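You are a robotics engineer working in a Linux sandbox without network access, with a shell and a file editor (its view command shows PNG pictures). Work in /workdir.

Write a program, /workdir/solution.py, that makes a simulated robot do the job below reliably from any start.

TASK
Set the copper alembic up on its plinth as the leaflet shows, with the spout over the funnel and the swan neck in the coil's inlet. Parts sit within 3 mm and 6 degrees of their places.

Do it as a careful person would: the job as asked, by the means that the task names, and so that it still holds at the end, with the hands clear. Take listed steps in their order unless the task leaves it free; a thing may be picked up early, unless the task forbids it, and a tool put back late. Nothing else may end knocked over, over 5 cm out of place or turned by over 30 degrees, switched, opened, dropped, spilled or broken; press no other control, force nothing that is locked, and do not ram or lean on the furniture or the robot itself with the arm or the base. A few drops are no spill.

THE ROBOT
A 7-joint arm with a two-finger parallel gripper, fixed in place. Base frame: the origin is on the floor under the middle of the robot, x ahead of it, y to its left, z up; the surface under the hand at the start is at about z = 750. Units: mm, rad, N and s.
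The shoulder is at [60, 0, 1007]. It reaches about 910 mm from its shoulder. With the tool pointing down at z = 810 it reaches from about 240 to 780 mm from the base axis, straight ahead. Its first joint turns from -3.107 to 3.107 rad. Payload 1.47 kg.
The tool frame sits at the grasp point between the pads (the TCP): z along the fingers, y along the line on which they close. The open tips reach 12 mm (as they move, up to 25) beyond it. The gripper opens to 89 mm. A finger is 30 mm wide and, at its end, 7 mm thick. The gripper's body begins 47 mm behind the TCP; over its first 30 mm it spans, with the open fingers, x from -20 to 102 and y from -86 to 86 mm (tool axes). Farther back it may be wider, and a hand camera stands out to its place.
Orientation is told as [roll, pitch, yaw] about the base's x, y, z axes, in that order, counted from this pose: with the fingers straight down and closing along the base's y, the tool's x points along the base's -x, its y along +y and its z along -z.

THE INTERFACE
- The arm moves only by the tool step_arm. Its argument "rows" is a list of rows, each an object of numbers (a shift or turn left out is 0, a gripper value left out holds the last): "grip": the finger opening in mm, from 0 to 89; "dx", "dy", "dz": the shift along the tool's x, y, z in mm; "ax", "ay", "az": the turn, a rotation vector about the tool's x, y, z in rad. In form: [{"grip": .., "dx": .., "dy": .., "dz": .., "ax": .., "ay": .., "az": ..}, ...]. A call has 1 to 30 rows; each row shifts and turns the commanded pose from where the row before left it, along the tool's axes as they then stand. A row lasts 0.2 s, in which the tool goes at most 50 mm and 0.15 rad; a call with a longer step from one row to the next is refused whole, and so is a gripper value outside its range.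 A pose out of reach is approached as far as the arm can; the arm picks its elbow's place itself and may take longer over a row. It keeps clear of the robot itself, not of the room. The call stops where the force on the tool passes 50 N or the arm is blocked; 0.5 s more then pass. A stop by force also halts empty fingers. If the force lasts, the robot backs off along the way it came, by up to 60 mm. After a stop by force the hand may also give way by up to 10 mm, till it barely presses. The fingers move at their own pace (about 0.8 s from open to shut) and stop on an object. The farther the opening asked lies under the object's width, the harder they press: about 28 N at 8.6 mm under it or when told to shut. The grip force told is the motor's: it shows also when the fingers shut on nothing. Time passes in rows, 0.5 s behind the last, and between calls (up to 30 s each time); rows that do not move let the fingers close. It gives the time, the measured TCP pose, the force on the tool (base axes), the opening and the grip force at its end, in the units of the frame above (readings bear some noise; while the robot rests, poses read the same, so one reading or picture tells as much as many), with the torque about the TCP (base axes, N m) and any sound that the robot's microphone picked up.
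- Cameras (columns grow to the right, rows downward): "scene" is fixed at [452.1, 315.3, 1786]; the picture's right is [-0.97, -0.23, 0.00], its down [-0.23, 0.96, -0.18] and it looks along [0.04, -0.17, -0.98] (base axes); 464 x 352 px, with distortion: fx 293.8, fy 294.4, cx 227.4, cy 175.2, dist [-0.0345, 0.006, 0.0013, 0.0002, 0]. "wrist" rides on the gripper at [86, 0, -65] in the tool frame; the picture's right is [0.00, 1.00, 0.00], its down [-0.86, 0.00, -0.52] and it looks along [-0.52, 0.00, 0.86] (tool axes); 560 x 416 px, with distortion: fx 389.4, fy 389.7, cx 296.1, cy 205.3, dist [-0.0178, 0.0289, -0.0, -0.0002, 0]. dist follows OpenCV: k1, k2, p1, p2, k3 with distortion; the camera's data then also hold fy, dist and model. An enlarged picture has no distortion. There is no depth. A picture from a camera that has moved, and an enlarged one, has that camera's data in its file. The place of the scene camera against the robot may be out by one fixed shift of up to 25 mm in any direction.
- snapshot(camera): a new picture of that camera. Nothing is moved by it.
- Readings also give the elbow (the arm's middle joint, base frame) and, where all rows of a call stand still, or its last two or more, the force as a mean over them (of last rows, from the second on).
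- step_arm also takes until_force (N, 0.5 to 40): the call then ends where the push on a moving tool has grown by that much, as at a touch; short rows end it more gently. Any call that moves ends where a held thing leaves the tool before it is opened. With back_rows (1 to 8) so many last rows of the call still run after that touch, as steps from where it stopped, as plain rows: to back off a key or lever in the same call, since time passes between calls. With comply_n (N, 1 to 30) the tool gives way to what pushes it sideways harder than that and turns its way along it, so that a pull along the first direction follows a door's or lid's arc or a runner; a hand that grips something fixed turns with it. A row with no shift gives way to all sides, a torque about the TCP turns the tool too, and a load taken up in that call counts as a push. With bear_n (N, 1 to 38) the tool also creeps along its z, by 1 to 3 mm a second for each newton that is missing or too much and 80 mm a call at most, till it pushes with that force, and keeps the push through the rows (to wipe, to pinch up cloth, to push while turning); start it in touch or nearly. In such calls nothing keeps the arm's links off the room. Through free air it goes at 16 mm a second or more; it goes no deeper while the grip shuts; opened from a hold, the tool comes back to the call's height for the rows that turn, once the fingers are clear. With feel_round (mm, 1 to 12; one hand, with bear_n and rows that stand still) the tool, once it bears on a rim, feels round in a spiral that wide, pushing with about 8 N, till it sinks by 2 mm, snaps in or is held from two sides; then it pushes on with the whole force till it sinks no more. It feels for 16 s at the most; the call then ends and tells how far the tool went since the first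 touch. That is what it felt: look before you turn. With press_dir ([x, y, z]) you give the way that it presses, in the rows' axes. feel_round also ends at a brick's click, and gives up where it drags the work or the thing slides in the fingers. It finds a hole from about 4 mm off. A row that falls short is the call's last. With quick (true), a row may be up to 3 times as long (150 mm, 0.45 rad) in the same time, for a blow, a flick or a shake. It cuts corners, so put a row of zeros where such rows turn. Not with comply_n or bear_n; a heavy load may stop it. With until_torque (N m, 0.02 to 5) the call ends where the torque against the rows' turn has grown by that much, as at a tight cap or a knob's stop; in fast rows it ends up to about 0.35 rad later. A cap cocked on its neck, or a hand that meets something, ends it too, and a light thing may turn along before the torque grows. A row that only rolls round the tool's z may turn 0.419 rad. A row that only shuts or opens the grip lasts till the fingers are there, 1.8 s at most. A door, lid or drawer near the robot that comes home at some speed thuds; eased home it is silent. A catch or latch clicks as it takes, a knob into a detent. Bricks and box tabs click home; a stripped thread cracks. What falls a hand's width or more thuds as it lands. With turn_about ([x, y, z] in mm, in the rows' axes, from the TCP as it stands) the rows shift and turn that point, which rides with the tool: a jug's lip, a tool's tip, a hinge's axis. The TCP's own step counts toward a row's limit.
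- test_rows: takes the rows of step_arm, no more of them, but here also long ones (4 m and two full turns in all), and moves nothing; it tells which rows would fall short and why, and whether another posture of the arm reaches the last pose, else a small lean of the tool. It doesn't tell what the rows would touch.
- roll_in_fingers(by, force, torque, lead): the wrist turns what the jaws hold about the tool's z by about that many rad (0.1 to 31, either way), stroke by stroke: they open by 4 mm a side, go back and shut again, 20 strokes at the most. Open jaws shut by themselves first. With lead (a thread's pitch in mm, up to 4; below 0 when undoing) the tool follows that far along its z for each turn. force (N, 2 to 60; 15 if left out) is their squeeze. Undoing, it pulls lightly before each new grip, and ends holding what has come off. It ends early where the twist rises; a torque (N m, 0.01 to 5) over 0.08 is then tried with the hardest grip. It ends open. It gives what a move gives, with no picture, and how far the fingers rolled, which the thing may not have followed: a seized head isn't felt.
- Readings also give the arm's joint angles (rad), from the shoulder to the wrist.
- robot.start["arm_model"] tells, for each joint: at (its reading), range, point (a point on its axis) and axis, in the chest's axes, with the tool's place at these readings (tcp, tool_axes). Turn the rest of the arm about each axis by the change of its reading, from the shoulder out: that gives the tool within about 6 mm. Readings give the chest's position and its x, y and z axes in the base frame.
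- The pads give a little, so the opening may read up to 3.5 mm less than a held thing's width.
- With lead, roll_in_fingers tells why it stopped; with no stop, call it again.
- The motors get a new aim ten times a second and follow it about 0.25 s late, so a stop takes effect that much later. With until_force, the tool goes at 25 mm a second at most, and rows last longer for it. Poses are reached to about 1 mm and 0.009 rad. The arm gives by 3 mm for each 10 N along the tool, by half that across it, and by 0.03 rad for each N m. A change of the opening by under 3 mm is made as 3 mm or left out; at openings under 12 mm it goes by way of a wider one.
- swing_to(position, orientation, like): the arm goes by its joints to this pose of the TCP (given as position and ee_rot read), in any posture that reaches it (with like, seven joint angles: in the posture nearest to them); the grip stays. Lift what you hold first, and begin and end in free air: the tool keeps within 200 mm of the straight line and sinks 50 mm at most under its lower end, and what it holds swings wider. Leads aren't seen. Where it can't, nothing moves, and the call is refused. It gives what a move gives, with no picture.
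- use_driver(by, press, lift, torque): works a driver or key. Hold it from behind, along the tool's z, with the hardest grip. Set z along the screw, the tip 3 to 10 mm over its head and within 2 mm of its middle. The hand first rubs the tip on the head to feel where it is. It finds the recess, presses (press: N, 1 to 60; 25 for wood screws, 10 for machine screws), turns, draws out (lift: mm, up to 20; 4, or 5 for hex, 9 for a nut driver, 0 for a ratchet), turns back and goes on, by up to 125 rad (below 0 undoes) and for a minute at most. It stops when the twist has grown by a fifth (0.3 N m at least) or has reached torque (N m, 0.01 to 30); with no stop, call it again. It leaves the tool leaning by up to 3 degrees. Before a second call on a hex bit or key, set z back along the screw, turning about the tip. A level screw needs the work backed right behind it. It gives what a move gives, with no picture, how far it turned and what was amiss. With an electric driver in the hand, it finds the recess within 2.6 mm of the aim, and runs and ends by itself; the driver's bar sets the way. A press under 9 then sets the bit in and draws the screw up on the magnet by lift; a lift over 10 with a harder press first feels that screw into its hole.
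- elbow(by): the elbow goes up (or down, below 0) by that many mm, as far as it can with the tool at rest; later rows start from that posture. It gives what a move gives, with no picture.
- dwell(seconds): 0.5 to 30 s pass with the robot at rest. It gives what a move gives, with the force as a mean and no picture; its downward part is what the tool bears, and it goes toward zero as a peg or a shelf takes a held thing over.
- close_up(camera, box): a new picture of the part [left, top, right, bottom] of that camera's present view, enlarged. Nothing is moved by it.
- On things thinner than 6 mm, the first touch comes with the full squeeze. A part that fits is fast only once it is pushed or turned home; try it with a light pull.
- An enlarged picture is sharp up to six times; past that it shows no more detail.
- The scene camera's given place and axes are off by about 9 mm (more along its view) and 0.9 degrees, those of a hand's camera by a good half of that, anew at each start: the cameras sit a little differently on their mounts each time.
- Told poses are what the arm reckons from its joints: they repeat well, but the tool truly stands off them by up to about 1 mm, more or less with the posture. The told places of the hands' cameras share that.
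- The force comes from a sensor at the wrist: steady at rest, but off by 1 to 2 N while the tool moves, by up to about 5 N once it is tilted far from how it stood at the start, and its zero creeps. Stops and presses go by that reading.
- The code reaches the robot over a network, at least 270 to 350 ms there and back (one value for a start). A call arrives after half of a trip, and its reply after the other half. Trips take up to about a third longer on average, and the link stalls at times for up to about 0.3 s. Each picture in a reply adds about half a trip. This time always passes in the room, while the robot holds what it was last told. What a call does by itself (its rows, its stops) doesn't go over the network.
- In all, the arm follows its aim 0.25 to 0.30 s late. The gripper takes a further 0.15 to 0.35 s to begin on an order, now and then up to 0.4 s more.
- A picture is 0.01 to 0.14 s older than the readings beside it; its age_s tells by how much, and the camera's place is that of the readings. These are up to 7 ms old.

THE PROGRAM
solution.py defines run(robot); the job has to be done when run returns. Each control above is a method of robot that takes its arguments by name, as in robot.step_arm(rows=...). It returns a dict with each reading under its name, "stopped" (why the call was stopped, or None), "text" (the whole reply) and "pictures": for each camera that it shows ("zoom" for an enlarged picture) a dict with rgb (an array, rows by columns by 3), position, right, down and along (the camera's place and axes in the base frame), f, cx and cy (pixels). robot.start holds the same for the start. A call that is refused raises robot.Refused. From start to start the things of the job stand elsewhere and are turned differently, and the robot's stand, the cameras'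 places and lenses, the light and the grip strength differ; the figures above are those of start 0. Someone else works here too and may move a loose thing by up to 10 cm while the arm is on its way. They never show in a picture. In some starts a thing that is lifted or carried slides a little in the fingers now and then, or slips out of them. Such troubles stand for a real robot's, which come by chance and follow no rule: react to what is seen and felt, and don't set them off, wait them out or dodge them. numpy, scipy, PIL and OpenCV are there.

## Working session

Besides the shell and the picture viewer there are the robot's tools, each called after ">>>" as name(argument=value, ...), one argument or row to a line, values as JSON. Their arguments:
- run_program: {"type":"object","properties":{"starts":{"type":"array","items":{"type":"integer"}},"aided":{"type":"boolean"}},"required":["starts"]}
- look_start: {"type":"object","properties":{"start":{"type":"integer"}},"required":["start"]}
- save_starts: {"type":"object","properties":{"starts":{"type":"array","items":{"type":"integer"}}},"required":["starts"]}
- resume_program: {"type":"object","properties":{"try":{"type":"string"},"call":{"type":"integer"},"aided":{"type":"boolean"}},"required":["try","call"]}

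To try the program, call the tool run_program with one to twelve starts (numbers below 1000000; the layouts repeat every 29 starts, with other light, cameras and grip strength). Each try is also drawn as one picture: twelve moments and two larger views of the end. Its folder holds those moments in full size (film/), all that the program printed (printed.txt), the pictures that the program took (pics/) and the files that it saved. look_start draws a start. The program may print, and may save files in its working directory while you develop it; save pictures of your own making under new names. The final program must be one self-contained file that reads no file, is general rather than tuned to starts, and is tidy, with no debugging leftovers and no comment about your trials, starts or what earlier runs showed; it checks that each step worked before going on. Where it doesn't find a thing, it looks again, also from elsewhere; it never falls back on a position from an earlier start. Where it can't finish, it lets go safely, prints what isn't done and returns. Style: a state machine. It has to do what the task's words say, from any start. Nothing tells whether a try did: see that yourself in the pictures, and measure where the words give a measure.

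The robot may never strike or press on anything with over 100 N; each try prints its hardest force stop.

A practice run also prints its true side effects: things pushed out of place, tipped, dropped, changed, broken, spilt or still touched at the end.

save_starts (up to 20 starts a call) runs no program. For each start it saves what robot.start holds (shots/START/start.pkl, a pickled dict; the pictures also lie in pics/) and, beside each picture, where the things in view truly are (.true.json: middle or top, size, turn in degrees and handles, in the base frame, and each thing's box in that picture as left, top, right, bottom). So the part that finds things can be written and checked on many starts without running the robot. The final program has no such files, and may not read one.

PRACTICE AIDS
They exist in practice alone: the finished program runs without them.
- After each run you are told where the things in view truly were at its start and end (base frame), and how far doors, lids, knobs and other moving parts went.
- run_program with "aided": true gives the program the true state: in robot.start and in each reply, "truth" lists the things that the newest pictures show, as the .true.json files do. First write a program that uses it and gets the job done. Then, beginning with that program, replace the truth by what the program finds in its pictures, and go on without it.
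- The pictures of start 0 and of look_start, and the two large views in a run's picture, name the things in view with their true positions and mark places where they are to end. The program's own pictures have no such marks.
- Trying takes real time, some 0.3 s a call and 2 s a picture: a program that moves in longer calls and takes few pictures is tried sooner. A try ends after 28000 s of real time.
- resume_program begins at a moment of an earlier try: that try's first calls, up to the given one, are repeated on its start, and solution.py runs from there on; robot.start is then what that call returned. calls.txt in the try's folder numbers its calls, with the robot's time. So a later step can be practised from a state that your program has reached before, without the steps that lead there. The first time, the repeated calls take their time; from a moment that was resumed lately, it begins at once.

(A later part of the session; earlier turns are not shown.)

```bash
cd /workdir; cat src/k_scene.py src/j_planning.py
```

```text
# ------------------------------------------------------------------ the scene

HOLDER_DEPTH, PLAY, EASY_COST = 12.0, 0.3, 6.0


def rocked(shape, place):
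    """The turn in which a shape comes to rest on level ground: onto its lowest side close by."""
    sides = ConvexHull(apply(pose(axes=place[:3, :3]), shape.fine_skin - shape.skin.mean(0))).equations
    down = sides[np.argmax(sides[:, 3] - 1000 * np.maximum(0, sides[:, 2] + 0.8)), :3]
    return turn(aligning(down, -Z)) @ pose(axes=place[:3, :3])


def tipped(shape):
    """Turns about the rim of a round shape's foot from which it safely falls back upright."""
    foot = shape.skin[shape.skin[:, 2] < 0.3, 0].max()
    return [turn(0.55 * np.arctan2(foot, 1.1 * shape.skin[:, 2].mean()) * spun[:3, 1], foot * spun[:3, 0]) for spun in spins(8)]


def nearest_alike(part, seat, place):
    return max(part.alike(seat), key=lambda alike: (alike * place)[:3, :3].sum())


def misfit(part, place, seat):
    """How far a part stands from a seat: sideways, in height and in angle."""
    away = apply(place, part.shape.middle) - apply(seat, part.shape.middle)
    angle = (angle_between(place[:3, 2], seat[:3, 2]) if part.folds == ROUND
             else np.linalg.norm(turn_between(place, nearest_alike(part, seat, place))))
    return np.hypot(*away[:2]), abs(away[2]), angle


class Scene:
    """Where the board, the plinth, the leaflet and the parts were last seen."""

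    def __init__(self, board, plinth):
        self.board, self.plinth, self.leaflet, self.places = board, plinth, None, {}

    def seat(self, part):
        return self.plinth @ part.seat

    def seated(self, part):
        return part.name in self.places and np.less(misfit(part, self.places[part.name], self.seat(part)),
                                                    (3.0, 2.2, 0.08)).all()

    def near_seat(self, part, place):
        return np.less(misfit(part, place, self.seat(part))[:2], (12, part.sink + 12)).all()

    def to_do(self):
        return [part for part in PARTS.values() if not self.seated(part)]

    def things(self, without=None):
        leaflet = (UNSEEN, self.board) if self.leaflet is None else (LEAFLET, self.leaflet)
        return [leaflet, (PLINTH, self.plinth), (HOLDERS, self.board),
                *((PARTS[name].shape, place) for name, place in self.places.items() if PARTS[name] is not without)]

    def space(self, without=None):
        return Space(self.board, self.things(without))

    def register(self, views, without):
        """Move the plinth and all that is on it to where the pictures show it and the seated parts."""
        things = [(PLINTH, self.plinth), *((part.shape, self.places[part.name]) for part in PARTS.values()
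                                           if part is not without and self.seated(part))]
        motion = fit_group(views, things, self.seat(without)[:3, 3], self.things(without)[3:])[0]
        self.places.update({name: motion @ place for name, place in self.places.items() if self.near_seat(PARTS[name], place)})
        self.plinth = motion @ self.plinth

    def borne(self, part):
        """The motion that takes a part's seat to where its bearers stand, less what their play can make up."""
        wanted, found = [], []
        for bearer in map(PARTS.get, part.bearers):
            mouth = bearer.shape.skin[:, 2].max() * Z
            wanted.append(apply(self.seat(bearer), mouth))
            away = (apply(self.places[bearer.name], mouth) - wanted[-1]) * (1, 1, 0)
            found.append(wanted[-1] + unit(away) * max(0, np.linalg.norm(away) - PLAY))
        motion = pose(found[0] - wanted[0]) if found else np.eye(4)
        if len(found) > 1:
            motion = motion @ turn(aligning(*((b - a) * (1, 1, 0) for a, b in (wanted, found))), wanted[0])
            motion = pose((found[1] - apply(motion, wanted[1])) * (0.25, 0.25, 0)) @ motion
        return motion

    def when_due(self, part):
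        """The scene as it will be when it is a part's turn."""
        later = copy.deepcopy(self)
        for earlier in itertools.takewhile(lambda other: other is not part, self.to_do()):
            later.places[earlier.name] = self.seat(earlier)
        return later

    def source(self, holds):
        part, place = holds.part, self.places[holds.part.name]
        rise = part.sink + part.covers if self.near_seat(part, place) else HOLDER_DEPTH
        return Rest(holds, place, self.space(part), rise=rise)

    def destination(self, holds):
        part = holds.part
        return Rest(holds, self.seat(part), self.space(part), part.sink, part.sink + part.covers)

    def free_spots(self, part, space, count):
        """Roomy spots on the mat, within easy reach and not far from a part."""
        spots = ground_grid(self.board, (-300, -150), (300, 70), 15, MAT_Z).reshape(-1, 3)
        room = cKDTree(space.cloud[len(space.rim):, :2]).query(spots[:, :2])[0] - min(part.shape.radius, 50)
        far = (0.12 * np.abs(np.hypot(*spots[:, :2].T) - 480)
               + 0.04 * np.linalg.norm(spots - self.places[part.name][:3, 3], axis=1))
        merit = np.where(room > 12, np.minimum(room, 70) - far, -np.inf)
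        for _ in range(count):
            if merit.max() > -np.inf:
                best = spots[merit.argmax()]
                merit[np.linalg.norm(spots - best, axis=1) < 120] = -np.inf
                yield best

    def stages(self, holds, space):
        """Rests at which a part can be put down to be taken in another way."""
        def laid(spot, turned, final=None):
            return Rest(holds, settled(self.board, part.shape, pose(spot - apply(turned, part.shape.middle)) @ turned),
                        space, final=final)

        part, rests = holds.part, []
        lying = pose(axes=self.places[part.name][:3, :3])
        lying = turn(-1.65 * Y) if lying[2, 2] < -0.8 else lying
        steady = rocked(part.shape, lying)
        for spot in self.free_spots(part, space, 2):
            upright = [laid(spot, spun) for spun in spins(1 if part.folds > 1 else 8) if part.stands]
            rests += upright
            if steady[2, 2] < 0.8:
                rests += [laid(spot, spun @ lying, laid(spot, spun @ steady)) for spun in spins(8)]
                rests += [Rest(holds, settled(self.board, part.shape, rest.places[0] @ tip), space, final=rest)
                          for rest in upright if part.folds > 1 for tip in tipped(part.shape)]
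        rests += [Rest(holds, self.board @ seat, space, HOLDER_DEPTH, HOLDER_DEPTH) for seat in part.holder]
        return [rest for rest in rests if space.load_room(part.shape, raised(rest.places[0], rest.rise + 6)) > 4]

    def plan(self, part):
        """The next transfer that brings a part towards its seat, or None."""
        for spare in (False, True):
            holds = all_holds(part.name, spare)
            ends = [self.source(holds), self.destination(holds)]
            transfer = first_transfer(ends)
            if transfer is None or transfer.cost > EASY_COST:
                transfer = first_transfer(ends + self.stages(holds, self.space(part)))
            if transfer:
                return transfer

    def blocker(self, part):
        """A loose part without which a part could be taken, or None."""
        for other in self.to_do():
            if other is not part and other.name in self.places:
                cleared = copy.deepcopy(self)
                if np.linalg.norm((cleared.places.pop(other.name) - self.places[part.name])[:3, 3]) < 170 and cleared.plan(part):
                    return other

    def plan_ahead(self, part):
        """A transfer that puts a part aside now, to where it can be reached when it is due, or None."""
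        holds, later = all_holds(part.name, False), self.when_due(part)
        space = Space(self.board, self.things(part) + later.things(part))
        return first_transfer([self.source(holds), later.destination(holds), *self.stages(holds, space)], direct=False)

    def landing(self, part, transfer, hold, elsewhere):
        """A transfer for a part that is in the hand: to its former target or else to a spare rest; or None."""
        holds, space = Holds(part, [(hold, transfer.width, 0.0, (0,))], least_room=1.0), self.space(part)
        former = Rest(holds, transfer.target, space, transfer.goal.sink, transfer.goal.rise)
        goal = not elsewhere and cheapest([former]) or cheapest(self.stages(holds, space))
        return goal and replace(transfer, hold=hold, target=goal.spun(0), goal=goal)
# ------------------------------------------------------------ planning grasps

BACK_OFF, LIFT, SLACK, GROUND_ROOM, TRANSFER_COST = 42.0, 25.0, 12.0, 0.7, 2.5


def blindness(part, tool, width):
    """How little the hand's camera would show of the worst slide of a part between the pads."""
    eye = apply(tool, CAMERA[:3, 3])
    rows = part.shape.edges(eye, 3.0)
    points = apply(inverse(tool), rows[:, :3])
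    sight = apply(inverse(CAMERA), points)
    shown = (np.abs(sight[:, :2]) < sight[:, 2:] * (0.65, 0.5)).all(1) & ~hand(width).hides(points, CAMERA[:3, 3])
    across = unit(np.cross(rows[:, 3:6], rows[:, :3] - eye)) @ tool[:3, :3]
    slopes = np.c_[across[:, [0, 2]], np.cross(points, across)[:, 1] / part.shape.radius][shown]
    edge_on = part.flat * max(0, 1 - abs(eye[1]) / 40)
    return 0.3 / (0.3 + np.linalg.eigvalsh(slopes.T @ slopes)[0]) + 0.6 * edge_on


class Holds:
    """Ways to hold a part: tool poses in its frame, with their widths and costs.

    Holds that differ only by a small shift are of one kind.
    """

    def __init__(self, part, ways, least_room=2.0):
        self.part, self.least_room, self.sure = part, least_room, set()
        self.tools, self.widths, self.costs, kinds = map(np.array, zip(*sorted(ways, key=lambda way: way[2])))
        _, self.typical, self.kinds = np.unique(kinds, axis=0, return_index=True, return_inverse=True)

    def confirm(self, k):
        """Reckon a hold's cost with the part's whole shape; tell whether that was done before."""
        if k in self.sure:
            return True
        self.sure.add(k)
        points, width = apply(inverse(self.tools[k]), self.part.shape.fine_skin), self.widths[k]
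        if not hand(width + 1.5).room(points) or any(hand(width + SLACK).room(points + back * Z) < 3.5
                                                     for back in (0, 12, 24, 36)):
            self.costs[k] = np.inf
        else:
            self.costs[k] += blindness(self.part, self.tools[k], width)
        return False


@cache
def all_holds(name, spare):
    """A part's holds; those with a long line of contact in the middle of the pads cost least."""
    part, ways = PARTS[name], []
    for number, grip in enumerate(grip for grip in part.grips if spare or not grip.spare):
        line, across, tip = unit(grip.line), unit(grip.across), fingertip(grip.width)
        contact = grip.middle + np.outer(np.linspace(-grip.half, grip.half, 41), line)
        square = pose(grip.middle, np.c_[np.cross(line, across), across, -line])
        turns = spins(grip.sides, line, grip.middle)[:ROUND // part.folds]
        for (k, lean), depth, aside in itertools.product(enumerate(spins(36, Y)), (0, 2.7, 6, 9, 13, 18), (0, -6, 6, -11, 11)):
            tool = square @ lean @ shift(aside, 0, depth - tip)
            x, _, z = apply(inverse(tool), contact).T
            length = 2 * grip.half * np.mean((np.abs(x) < 13.5) & (z < tip - 1.5) & (z > tip - 30))
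            if length > 3:
                cost = grip.cost + 5 / min(length, 16) + 0.015 * abs(aside) + 0.01 * abs(depth - 9)
                ways += [(spun, grip.width, cost + 0.4 * (1 + spun[2, 2]), (number, k, m)) for m, spun in enumerate(turns @ tool)]
    return Holds(part, ways)


def squeeze(room):
    return 3 / np.clip(room, 0.1, 12)


class Rest:
    """A pose at which a part rests, and what each hold costs there: a guess at first, till it is confirmed.

    The part fits sink mm deep into what bears it, and is free rise mm above its rest.
    From an unsteady rest it sinks into a final one when it is let go.
    """

    def __init__(self, holds, place, space, sink=0.0, rise=0.0, final=None):
        self.holds, self.sink, self.rise, self.final = holds, sink, rise, final or self
        self.places, self.sure, self.wide = holds.part.alike(place), set(), space
        tools = self.places @ holds.tools[holds.typical, None]
        strains, which = np.full(tools.shape[:2], np.inf), tools[..., 2, 2] < 0.1
        strains[which] = self.strain(tools[which], -0.1)[0]
        lowest = np.array([(hand(width + SLACK).corners @ spun[:, 2, :3].T).min(0)
                           for width, spun in zip(holds.widths[holds.typical], tools)])
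        skin = apply(place, holds.part.shape.skin)
        room = holds.tools[:, :, 3] @ self.places[:, 2].T + lowest[holds.kinds] - (skin[:, 2] - space.above_ground(skin)).min()
        self.costs = np.where(room > GROUND_ROOM, strains[holds.kinds] + squeeze(room), np.inf)
        self.best, self.risk = self.costs.min(1), 1.5 * np.linalg.norm(turn_between(place, self.final.places[0]))

    @cached_property
    def space(self):
        return self.wide.around(apply(self.places[0], self.holds.part.grips[0].middle))

    def stations(self, tool):
        """The tool at the part, backed off from it, and with the part lifted."""
        return np.stack([tool, tool @ shift(0, 0, -BACK_OFF), raised(tool, self.rise + LIFT)], -3)

    def strain(self, tools, least):
        """What it costs the arm to work at tool poses, and where its joints are then."""
        joints, room, links = solve_arm(self.stations(tools))
        room = room.reshape(-1, 3).min(1)
        return np.where(room > least, np.maximum(0, 0.5 - room) + np.abs(joints[::3, [4, 6]]) @ (0.15, 0.05), np.inf), links

    def spun(self, k):
        """Of the poses that are all the same to the part, the best for a hold."""
        return self.places[self.costs[k].argmin()]

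    def cost(self, tool, width):
        there, back, up = self.stations(tool)
        least, space, room = self.holds.least_room, self.space, np.inf
        for station, gap, spare in ((there, width + SLACK, 0), (there, width, 0), (back, width + SLACK, 4), (up, width, 2),
                                    ((there + back) / 2, width + SLACK, 0)):
            room = min(room, space.hand_room(station, gap) - spare)
            if room <= least:
                return np.inf
        strain, links = self.strain(tool, 0.03)
        room = min(room, min(map(space.arm_room, links)) - 5)
        ground = space.above_ground(apply(there, np.r_[hand(width).corners[:8], hand(width + SLACK).corners])).min()
        return strain[0] + squeeze(min(room, ground)) if room > least and ground > GROUND_ROOM else np.inf

    def confirm(self, k):
        """Reckon a hold's cost with all that stands round it; tell whether that was done before."""
        at = k, self.costs[k].argmin()
        if at in self.sure:
            return True
        self.sure.add(at)
        self.costs[at] = self.cost(self.spun(k) @ self.holds.tools[k], self.holds.widths[k])
        self.best[k] = self.costs[k].min()
        return False


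@dataclass
class Transfer:
    """The first move of a plan: a hold, the part's pose before and after, and the whole plan's cost."""
    hold: np.ndarray
    width: float
    source: np.ndarray
    lift: float
    target: np.ndarray
    goal: Rest
    cost: float


def first_transfer(rests, direct=True):
    """The first step of the best way to bring a part from the first rest to the second, by way of any others."""
    holds = rests[0].holds

    def through(a, b):
        return TRANSFER_COST + holds.costs + rests[a].final.best + rests[b].best + rests[b].risk

    def measure(a, b):
        while True:
            costs = through(a, b)
            k = costs.argmin()
            if costs[k] == np.inf or (holds.confirm(k) and rests[a].final.confirm(k) and rests[b].confirm(k)):
                chosen[a, b] = k
                return costs[k]

    chosen, nodes = {}, range(len(rests))
    lengths = np.array([[through(a, b).min() for b in nodes] for a in nodes])
    if not direct:
        lengths[0, 1] = np.inf
    way = shortest_way(lengths, measure)
    if not way:
        return None
    k, goal = chosen[way[0]], rests[way[0][1]]
    source = rests[0].places[0]
    spin = inverse(source) @ rests[0].spun(k)
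    return Transfer(spin @ holds.tools[k], holds.widths[k], source, rests[0].rise + LIFT, goal.spun(k) @ inverse(spin), goal,
                    sum(lengths[pair] for pair in way))


def cheapest(rests):
    """The rest at which a part is best put down with its only hold, or None."""
    while rests:
        rest = min(rests, key=lambda option: option.best[0] + option.risk)
        if rest.best[0] == np.inf:
            return None
        if rest.confirm(0):
            return rest
```

```bash
cd /workdir; cat src/c_kit.py src/g_arm.py src/h_board.py
```

```text
# ------------------------------------------------------------------- the kit
# A part's frame has its origin in the middle of its foot and z up its axis.
# The plinth's frame lies in its top: x runs from the still towards the phial,
# y away from the front. All sizes are those of the kit itself.

COPPER, BRASS, IRON, STEEL, AMBER, WALNUT, BEECH, PAPER, MAT, TABLE = range(10)
MAT_Z, TABLE_Z = -14.0, -23.0
STILL_X, COOLER_X, PHIAL_X = -90.0, 50.0, 108.0
ROUND = 24


def hoop(inner, outer, low, high):
    return [(inner, low), (outer, low), (outer, high), (inner, high)]


def holder(x, y, bore, radius, height):
    return Lathe([(0, 0), (radius, 0), (radius, height), (bore, height), (bore, 1), (0, 1)],
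                 BEECH, shift(x, y, MAT_Z))


WORM = np.array([*(21.56 * heading(k * np.pi / 8) + (6.15 + 0.471 * k) * Z for k in range(81)),
                 (18.8, 9, 42.9), (7.4, 8.7, 48.8), (0.8, 1, 48.2), (0, 0, 52)])
SPOKE = Tube(WORM[81:83], 1.5, COPPER).skin(1.0)
SPOUT = Shape(Tube([(27, 0, 21.8), (52, 0, 20), (56, 0, 18.5), (58, 0, 14), (58, 0, 5)], 2.75, BRASS))
DIAL = shift(0, 0, 31) @ turn(np.pi / 2 * X)
RINGS = Shape(*(Lathe(hoop(bore, bore + 2.8, 0, height), BRASS, shift(x, 0, 0)) for x, bore, height in (
    (STILL_X, 20.8, 4.9), (STILL_X, 29.7, 5.85), (COOLER_X, 20.8, 5.85), (PHIAL_X, 16.75, 5.8))), grain=2.0)
PLINTH = Shape(Box((-139.6, -49.6, MAT_Z + 1), (139.6, 49.6, -1), WALNUT), *RINGS.solids)
HOLDERS = Shape(holder(104.5, -160, 5.0, 11, 15.7), holder(300, -45, 2.95, 9, 15.7),
                holder(180, 75, 6.5, 12, 55.8), holder(320, 75, 5.5, 11.5, 11.6))
BOARD = Shape(Box((-370, -215, TABLE_Z), (370, 120, MAT_Z), BEECH), grain=40.0)
MAT_SHEET = Shape(Box((-361.5, -206.5, MAT_Z - 0.1), (361.5, 111.5, MAT_Z), MAT), grain=40.0)
LEAFLET = Shape(Box((-210, -1, 0), (210, 1, 323), PAPER, turn(-0.61 * X)), grain=12.0)
BENCH = Shape(Box((-640, -600, TABLE_Z), (-435, -127, 132)), grain=10.0)
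UNSEEN = Shape(Box((-450, -300, 0), (450, 300, 75)),
               Box((-150, 0, 0), (450, 1, 340), frame=shift(0, 125, TABLE_Z) @ turn(-0.6 * X)), grain=30.0)


@dataclass
class Grip:
    """Where the pads take a part: a line of contact and the width across it.

    The pads can close from as many sides as are given, counted from across. Spare grips serve when others fail.
    """
    middle: tuple
    half: float
    width: float
    line: tuple = (0, 0, 1)
    across: tuple = (0, 1, 0)
    sides: int = ROUND
    cost: float = 0.0
    spare: bool = False


@dataclass
class Part:
    """A part and its seat on the plinth.

    sink is how deep it fits into what bears it, and covers how much of the
    way down before that leads over another part. It looks the same at folds
    even turns about its axis. holder lists its seats in its holder on the
    board; stands tells whether it stands safely without one. A faint part
    mirrors what is round it, so that its edges show less. One that swings is
    held so far from its ends that it turns in the fingers easily.
    """
    name: str
    shape: Shape
    grips: list
    seat: np.ndarray
    sink: float
    bearers: tuple = ()
    covers: float = 0.0
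    folds: int = ROUND
    flat: bool = False
    stands: bool = True
    faint: bool = False
    swings: bool = False
    holder: np.ndarray = ()

    def alike(self, place):
        """The poses in which the part looks just as it does in this one."""
        return place @ spins(self.folds)

    @property
    def colours(self):
        colours = {solid.colour for solid in self.shape.solids}
        return sorted(colours | {PAPER} if AMBER in colours else colours)


PARTS = {part.name: part for part in (
    Part("burner", Shape(Lathe(
        [(0, 0), (18.3, 0), (19.9, 1.3), (19.9, 20), (7, 27), (7, 34), (3, 34), (2.5, 41), (0, 41)], BRASS)),
        [Grip((0, 0, 13.5), 6.5, 40)], shift(STILL_X, 0, 0), 5),
    Part("stove ring", Shape(
        Lathe([(25.9, 0), (28.2, 0), (28.95, 0.9), (28.95, 11.9), (25.9, 11.9)], IRON),
        Lathe(hoop(25.9, 28.95, 40.25, 51.7), IRON),
        *(Box((26.25, -4, 12), (28.75, 4, 40), IRON, turned) for turned in spins(6))),
        [Grip((0, 0, 46), 6, 58)], shift(STILL_X, 0, 0), 6, covers=35, folds=6),
    Part("boiler", Shape(Lathe(
        [(0, 0), (23.8, 0), (25.4, 1.3), (25.4, 4.9), (32.7, 4.9), (39.8, 12.7), (42.5, 24), (41.1, 36.4),
         (33.1, 46.8), (23.95, 53.1), (23.95, 65), (24.95, 66), (23.95, 67), (21.3, 67), (21.3, 52), (0, 52)],
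        COPPER)),
        [Grip((0, 0, 61), 6, 49), Grip((0, 0, 2.6), 2.3, 51, spare=True)], shift(STILL_X, 0, 47), 5, ("stove ring",)),
    Part("column", Shape(Lathe(
        [(18.3, 0), (20.2, 0), (20.2, 7.7), (24.97, 7.7), (24.97, 10.5), (23.97, 11.6), (23.97, 46),
         (24.97, 46.9), (23.97, 47.9), (21.3, 47.9), (21.3, 10), (18.3, 10)], COPPER)),
        [Grip((0, 0, 37), 11, 49)], shift(STILL_X, 0, 106), 8, ("boiler",)),
    Part("sieve", Shape(Lathe(
        [(0, 0), (19.6, 0), (20.65, 1.2), (20.65, 2.95), (2.95, 2.95), (2.95, 42), (6, 42), (6, 53), (4, 55),
         (0, 55)], STEEL)),
        [Grip((0, 0, 47.5), 5.5, 12), Grip((0, 0, 27), 12, 5.9, spare=True)], shift(STILL_X, 0, 116), 38, ("column",),
        faint=True),
    Part("helmet", Shape(Lathe(
        [(17, 0), (19.8, 0), (20.7, 1), (20.7, 6.8), (23.9, 6.8), (27.9, 14.3), (28.95, 23.3), (25, 34.8),
         (15.85, 44), (9.45, 51), (9, 60), (6.05, 60), (6.05, 42), (17, 25)], COPPER)),
        [Grip((0, 0, 56), 4, 18, cost=0.3), Grip((0, 0, 22), 6, 57)], shift(STILL_X, 0, 147), 7, ("column",),
        covers=17),
    Part("pedestal", Shape(Lathe(
        [(0, 0), (19, 0), (19.9, 1), (19.9, 7), (6.85, 13), (6.85, 72), (24.85, 78), (24.85, 85.7),
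         (20.6, 85.7), (20.6, 81), (0, 81)], IRON)),
        [Grip((0, 0, 82), 4, 50), Grip((0, 0, 50), 15, 14, cost=0.3)], shift(COOLER_X, 0, 0), 6),
    Part("phial", Shape(Lathe(
        [(0, 0), (14.4, 0), (16, 1.3), (16, 32), (8.47, 37.8), (8.47, 51.5), (8, 52), (5.3, 52), (5.3, 35),
         (0, 35)], AMBER, stripes=[(16, 8.8), (16, 27.9)])),
        [Grip((0, 0, 24), 8, 32), Grip((0, 0, 45.5), 6, 17, cost=0.2)], shift(PHIAL_X, 0, 0), 6),
    Part("funnel", Shape(Lathe(
        [(0, 0), (3, 0), (4.48, 2.2), (4.48, 12), (8, 12), (8, 14), (7, 14), (16, 26), (16, 34), (14.4, 34),
         (14.4, 27), (4, 14.5), (0, 14.5)], STEEL)),
        [Grip((0, 0, 30), 4, 32), Grip((0, 0, 7), 5, 9, spare=True)], shift(PHIAL_X, 0, 40), 12, ("phial",),
        stands=False, faint=True, holder=[shift(104.5, -160, MAT_Z + 4)]),
    Part("bucket", Shape(
        Lathe([(0, 0), (18.8, 0), (20.1, 1), (20.1, 5.1), (27.85, 5.1), (27.85, 60.2), (28.75, 61), (27.85, 62),
               (25.2, 62), (25.2, 8), (0, 8)], COPPER),
        *SPOUT.solids),
        [Grip((0, 0, 51), 11, 56, across=heading(np.pi / 12), sides=12), Grip((0, 0, 51), 11, 56, spare=True),
         Grip((0, 0, 17), 11, 56, spare=True)], shift(COOLER_X, 0, 81), 5, ("pedestal",), folds=1),
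    Part("coil", Shape(
        Lathe([(18.3, 0), (23.1, 0), (24.3, 0.9), (24.3, 3), (18.3, 3)], COPPER),
        Lathe([(0, 51.4), (4.2, 51.4), (7.96, 58.5), (7.96, 73.5), (7.4, 74), (5.5, 74), (5.5, 62), (0, 62)],
              BRASS),
        Tube(WORM, 2.85, COPPER)),
        [Grip((0, 0, 67), 7, 16, across=heading(np.pi / 8), sides=8), Grip((0, 0, 67), 7, 16, spare=True),
         Grip((0, 0, 22), 20, 48.6, spare=True)], shift(COOLER_X, 0, 89), 54, ("bucket",), folds=1, faint=True),
    Part("swan neck", Shape(
        Lathe([(0, 46), (4, 46), (5.4, 48), (5.4, 56), (9, 56), (9, 79.8), (3.4, 79.8), (3.4, 65), (0, 65)], BRASS),
        Tube([(8, 0, 68), (50, 0, 79.7), (100, 0, 68), (132.3, 0, 49), (140, 0, 36.6), (140, 0, 0)], 3.8, COPPER)),
        [Grip((75, 0, 73.85), 14, 7.6, line=(50, 0, -11.7)), Grip((31, 0, 74.4), 12, 7.6, line=(42, 0, 11.7), spare=True),
         Grip((116, 0, 58.6), 14, 7.6, line=(32.3, 0, -19), spare=True), Grip((140, 0, 17), 15, 7.6, spare=True)],
        shift(STILL_X, 0, 151), 12, ("helmet", "coil"),
        folds=1, flat=True, stands=False, swings=True, holder=shift(180, 75, MAT_Z) @ spins(18, -Z)[:6]),
    Part("thermometer", Shape(
        Lathe([(0, 0), (1.4, 0), (2.48, 1.9), (2.48, 13), (5, 13), (5, 19), (0, 19)], STEEL),
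        Lathe([(0, -6), (13.96, -6), (13.96, 6), (13, 6), (13, 6.3), (0, 6.3)], STEEL, DIAL)),
        [Grip((0, 0, 31), 6, 28, line=Y, across=X, sides=2), Grip((0, 0, 33), 10, 12, sides=2),
         Grip((0, 0, 31), 6, 28, line=Y, across=X, spare=True), Grip((0, 0, 7.5), 5, 5, across=X, sides=2, spare=True)],
        shift(STILL_X, 0, 218), 13, ("swan neck",),
        folds=1, flat=True, stands=False, faint=True, holder=shift(300, -45, MAT_Z + 3) @ spins(18)),
)}
# ------------------------------------------------------------------ the robot


class Setback(Exception):
    """A step did not go as planned."""


class NoWay(Setback):
    """The arm has no free way to a pose."""


class Arm:
    """The robot's controls, with the pose that it was last told and its camera's true seat."""

    def __init__(self, robot):
        self.robot, self.reading = robot, robot.start
        self.aim, self.opening, self.laden = tool_of(robot.start), OPEN, False
        self.mount, self.camera_offsets = np.eye(4), []

    @property
    def gap(self):
        return self.reading["finger_gap"]

    def swing(self, tool):
        """Go by the joints to a pose, in the posture that solve_arm gives."""
        angles = Rotation.from_matrix(tool[:3, :3] @ TOOL_AT_REST).as_euler("xyz")
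        self.reading = self.robot.swing_to(position=tool[:3, 3].tolist(), orientation=angles.tolist(),
                                           like=solve_arm(tool)[0][0].tolist())
        self.aim = tool_of(self.reading)

    def step(self, poses, **options):
        """Go through the poses, a row each; tell whether the last one was reached."""
        rows = rows_along([self.aim, *poses])
        for first in range(0, len(rows), 30):
            self.reading = self.robot.step_arm(rows=rows[first:first + 30], **options)
            if self.reading["stopped"]:
                self.aim = tool_of(self.reading)
                self.laden = self.laden and "left the tool" not in self.reading["stopped"]
                return False
        self.aim = poses[-1]
        return True

    def follow(self, legs, stride=45.0):
        """Run along chains of poses, easing in and out of each."""
        poses = []
        for leg in legs:
            way = strides(leg, stride, 0.135)
            count = int(way[-1]) + 3
            speeds = np.minimum(1, np.minimum(np.arange(count) + 1, np.arange(count, 0, -1)) / 3)
            for at in np.interp(np.cumsum(speeds) / speeds.sum() * way[-1], way, np.arange(len(leg))):
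                k = min(int(at), len(leg) - 2)
                poses.append(blend(leg[k], leg[k + 1], at - k))
        if not self.step(poses):
            raise Setback(f"the arm stopped: {self.reading['stopped']}")

    def glide(self, *tools, stride=15.0):
        """Move in straight lines."""
        self.follow(list(itertools.pairwise([self.aim, *tools])), stride)

    def feel(self, tool, force, stride=1.0):
        """Move slowly to a pose; tell whether something was touched on the way."""
        count = int(np.linalg.norm(tool[:3, 3] - self.aim[:3, 3]) / stride) + 1
        return not self.step([blend(self.aim, tool, (k + 1) / count) for k in range(count)], until_force=force)

    def trim(self, tool):
        """Take up the play that leaves the tool beside a pose."""
        for _ in range(3):
            self.aim = tool_of(self.reading)
            if np.hypot(*(self.aim - tool)[:2, 3]) > 0.35:
                self.step([tool])

    def creep(self, tool, force):
        """Feel along a line in stages, each of which makes up for the drift of the last."""
        start, count = self.aim, int(np.linalg.norm((tool - self.aim)[:3, 3]) / 12) + 1
        for k in range(count):
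            if self.feel(blend(start, tool, (k + 1) / count), force):
                return True
            self.aim = tool_of(self.reading)
        return False

    def grip(self, opening):
        if opening != self.opening:
            self.opening, self.laden = opening, opening == 0
            self.reading = self.robot.step_arm(rows=[{"grip": float(opening)}])

    def look(self):
        """A picture from the hand; its camera's place also tells the tool's pose most steadily.

        That place is told with one fixed offset in the base's axes and one in the tool's, which are taken out.
        """
        view, camera = View(self.robot.snapshot(camera="wrist")["pictures"]["wrist"]), tool_of(self.reading) @ CAMERA
        self.camera_offsets.append((np.c_[np.eye(3), camera[:3, :3]], (view.told - camera)[:3, 3]))
        slopes, offsets = map(np.concatenate, zip(*self.camera_offsets))
        view.told[:3, 3] -= slopes[-3:] @ np.linalg.solve(slopes.T @ slopes + 0.02 * np.eye(6), slopes.T @ offsets)
        view.pose, self.aim = view.told @ self.mount, view.told @ inverse(CAMERA)
        view.screens = [(hand(round(self.gap)), inverse(CAMERA @ self.mount))]
        return view


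def vantages(target, distance, lean, roll):
    """Reachable tool poses whose camera looks at a point, the nearest to a wish first.

    The fingers lean away from the robot; without a roll the camera is on their far side.
    """
    bearing, wishes = np.arctan2(target[1], target[0]), []
    for more, aside, twist in itertools.product(np.arange(-4, 7) * 0.15, (0, -0.3, 0.3), (0, -0.4, 0.4, -0.8, 0.8)):
        tool = (turn(bearing * Z) @ turn(aside * X) @ turn((np.pi - lean - more) * Y)
                @ turn((np.pi + roll + twist) * Z))
        wishes.append((abs(more) + abs(aside) + 0.6 * abs(twist),
                       pose(target - apply(tool @ CAMERA, distance * Z)) @ tool))
    tools = np.array([tool for _, tool in sorted(wishes, key=lambda wish: wish[0])])
    return tools[solve_arm(tools)[1] > 0.05]
# ---------------------------------------------------------- finding the board

TABLE_HEIGHT = 750.0


def ground_grid(frame, low, high, cell, z):
    """The points of a level grid in a frame, as rows (y) by columns (x)."""
    xs, ys = np.meshgrid(np.arange(low[0], high[0], cell), np.arange(low[1], high[1], cell))
    return apply(frame, np.stack([xs, ys, np.full_like(xs, z)], -1))


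def greenness(rgb):
    """How green each pixel is, counted from the greenest stretch so that a colour cast does not matter."""
    logs = np.log(cv2.GaussianBlur(rgb, (0, 0), 1.0).astype(np.float32) + 6)
    green = logs[..., 1] - logs[..., 0]
    return np.clip(green - np.percentile(green, 95).astype(np.float32) + 0.2, -0.3, 0.3)


def spot_plinth(view):
    """The plinth's pose from one picture, as a dark slab on the green mat, or None."""
    cell, frame = 3.0, shift(*view.pose[:2, 3], TABLE_HEIGHT - TABLE_Z)
    green, best = greenness(view.rgb), (-np.inf, None)
    stamp = np.full((51, 111), 1 / (51 * 111 - 33 * 93), np.float32)
    stamp[9:-9, 9:-9] = -1 / (33 * 93)
    for angle in np.arange(0, np.pi, 0.06):
        grid = ground_grid(frame @ turn(angle * Z), (-650, -650), (650, 650), cell, 0)
        pixels = view.project(grid)
        score = cv2.filter2D(sample(green, pixels) * view.covers(pixels), -1, stamp)
        if score.max() > best[0]:
            best = score.max(), pose(grid.reshape(-1, 3)[score.argmax()]) @ turn(angle * Z)
    fits = [fit_pose([view], PLINTH, best[1] @ turn(flip * Z), (8, 8, 6, 0.01, 0.01, 0.04), (5, 3, 1.5, 1), 3.0)
            for flip in (0, np.pi)]
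    place, fit = max(fits, key=lambda found: found[1].support)
    return place if best[0] > 0.3 and fit.support > 0.4 else None


def calibrate(views, guess):
    """The camera's seat on its mount and the poses of the board and the plinth."""
    def solution(values):
        plinth = guess @ nudge(values[6:12])
        return nudge(values[:6]), plinth @ nudge([*values[12:14], 0, 0, 0, values[14]]), plinth

    def poses_of(values):
        mount, board, plinth = solution(values)
        return [(view.told @ mount, plinth if shape is PLINTH else board) for view, shape in pairs]

    pairs = list(itertools.product(views, (PLINTH, MAT_SHEET, HOLDERS)))
    leeway = (4, 4, 7, 0.01, 0.01, 0.01, 8, 8, 4, 0.002, 0.002, 0.02, 1, 1, 0.005)
    fit = fit_edges(pairs, poses_of, leeway, (7, 4, 2.5, 1.5, 0.8, 0.5, 0.4), 4.0)
    return *solution(fit.values), fit
```

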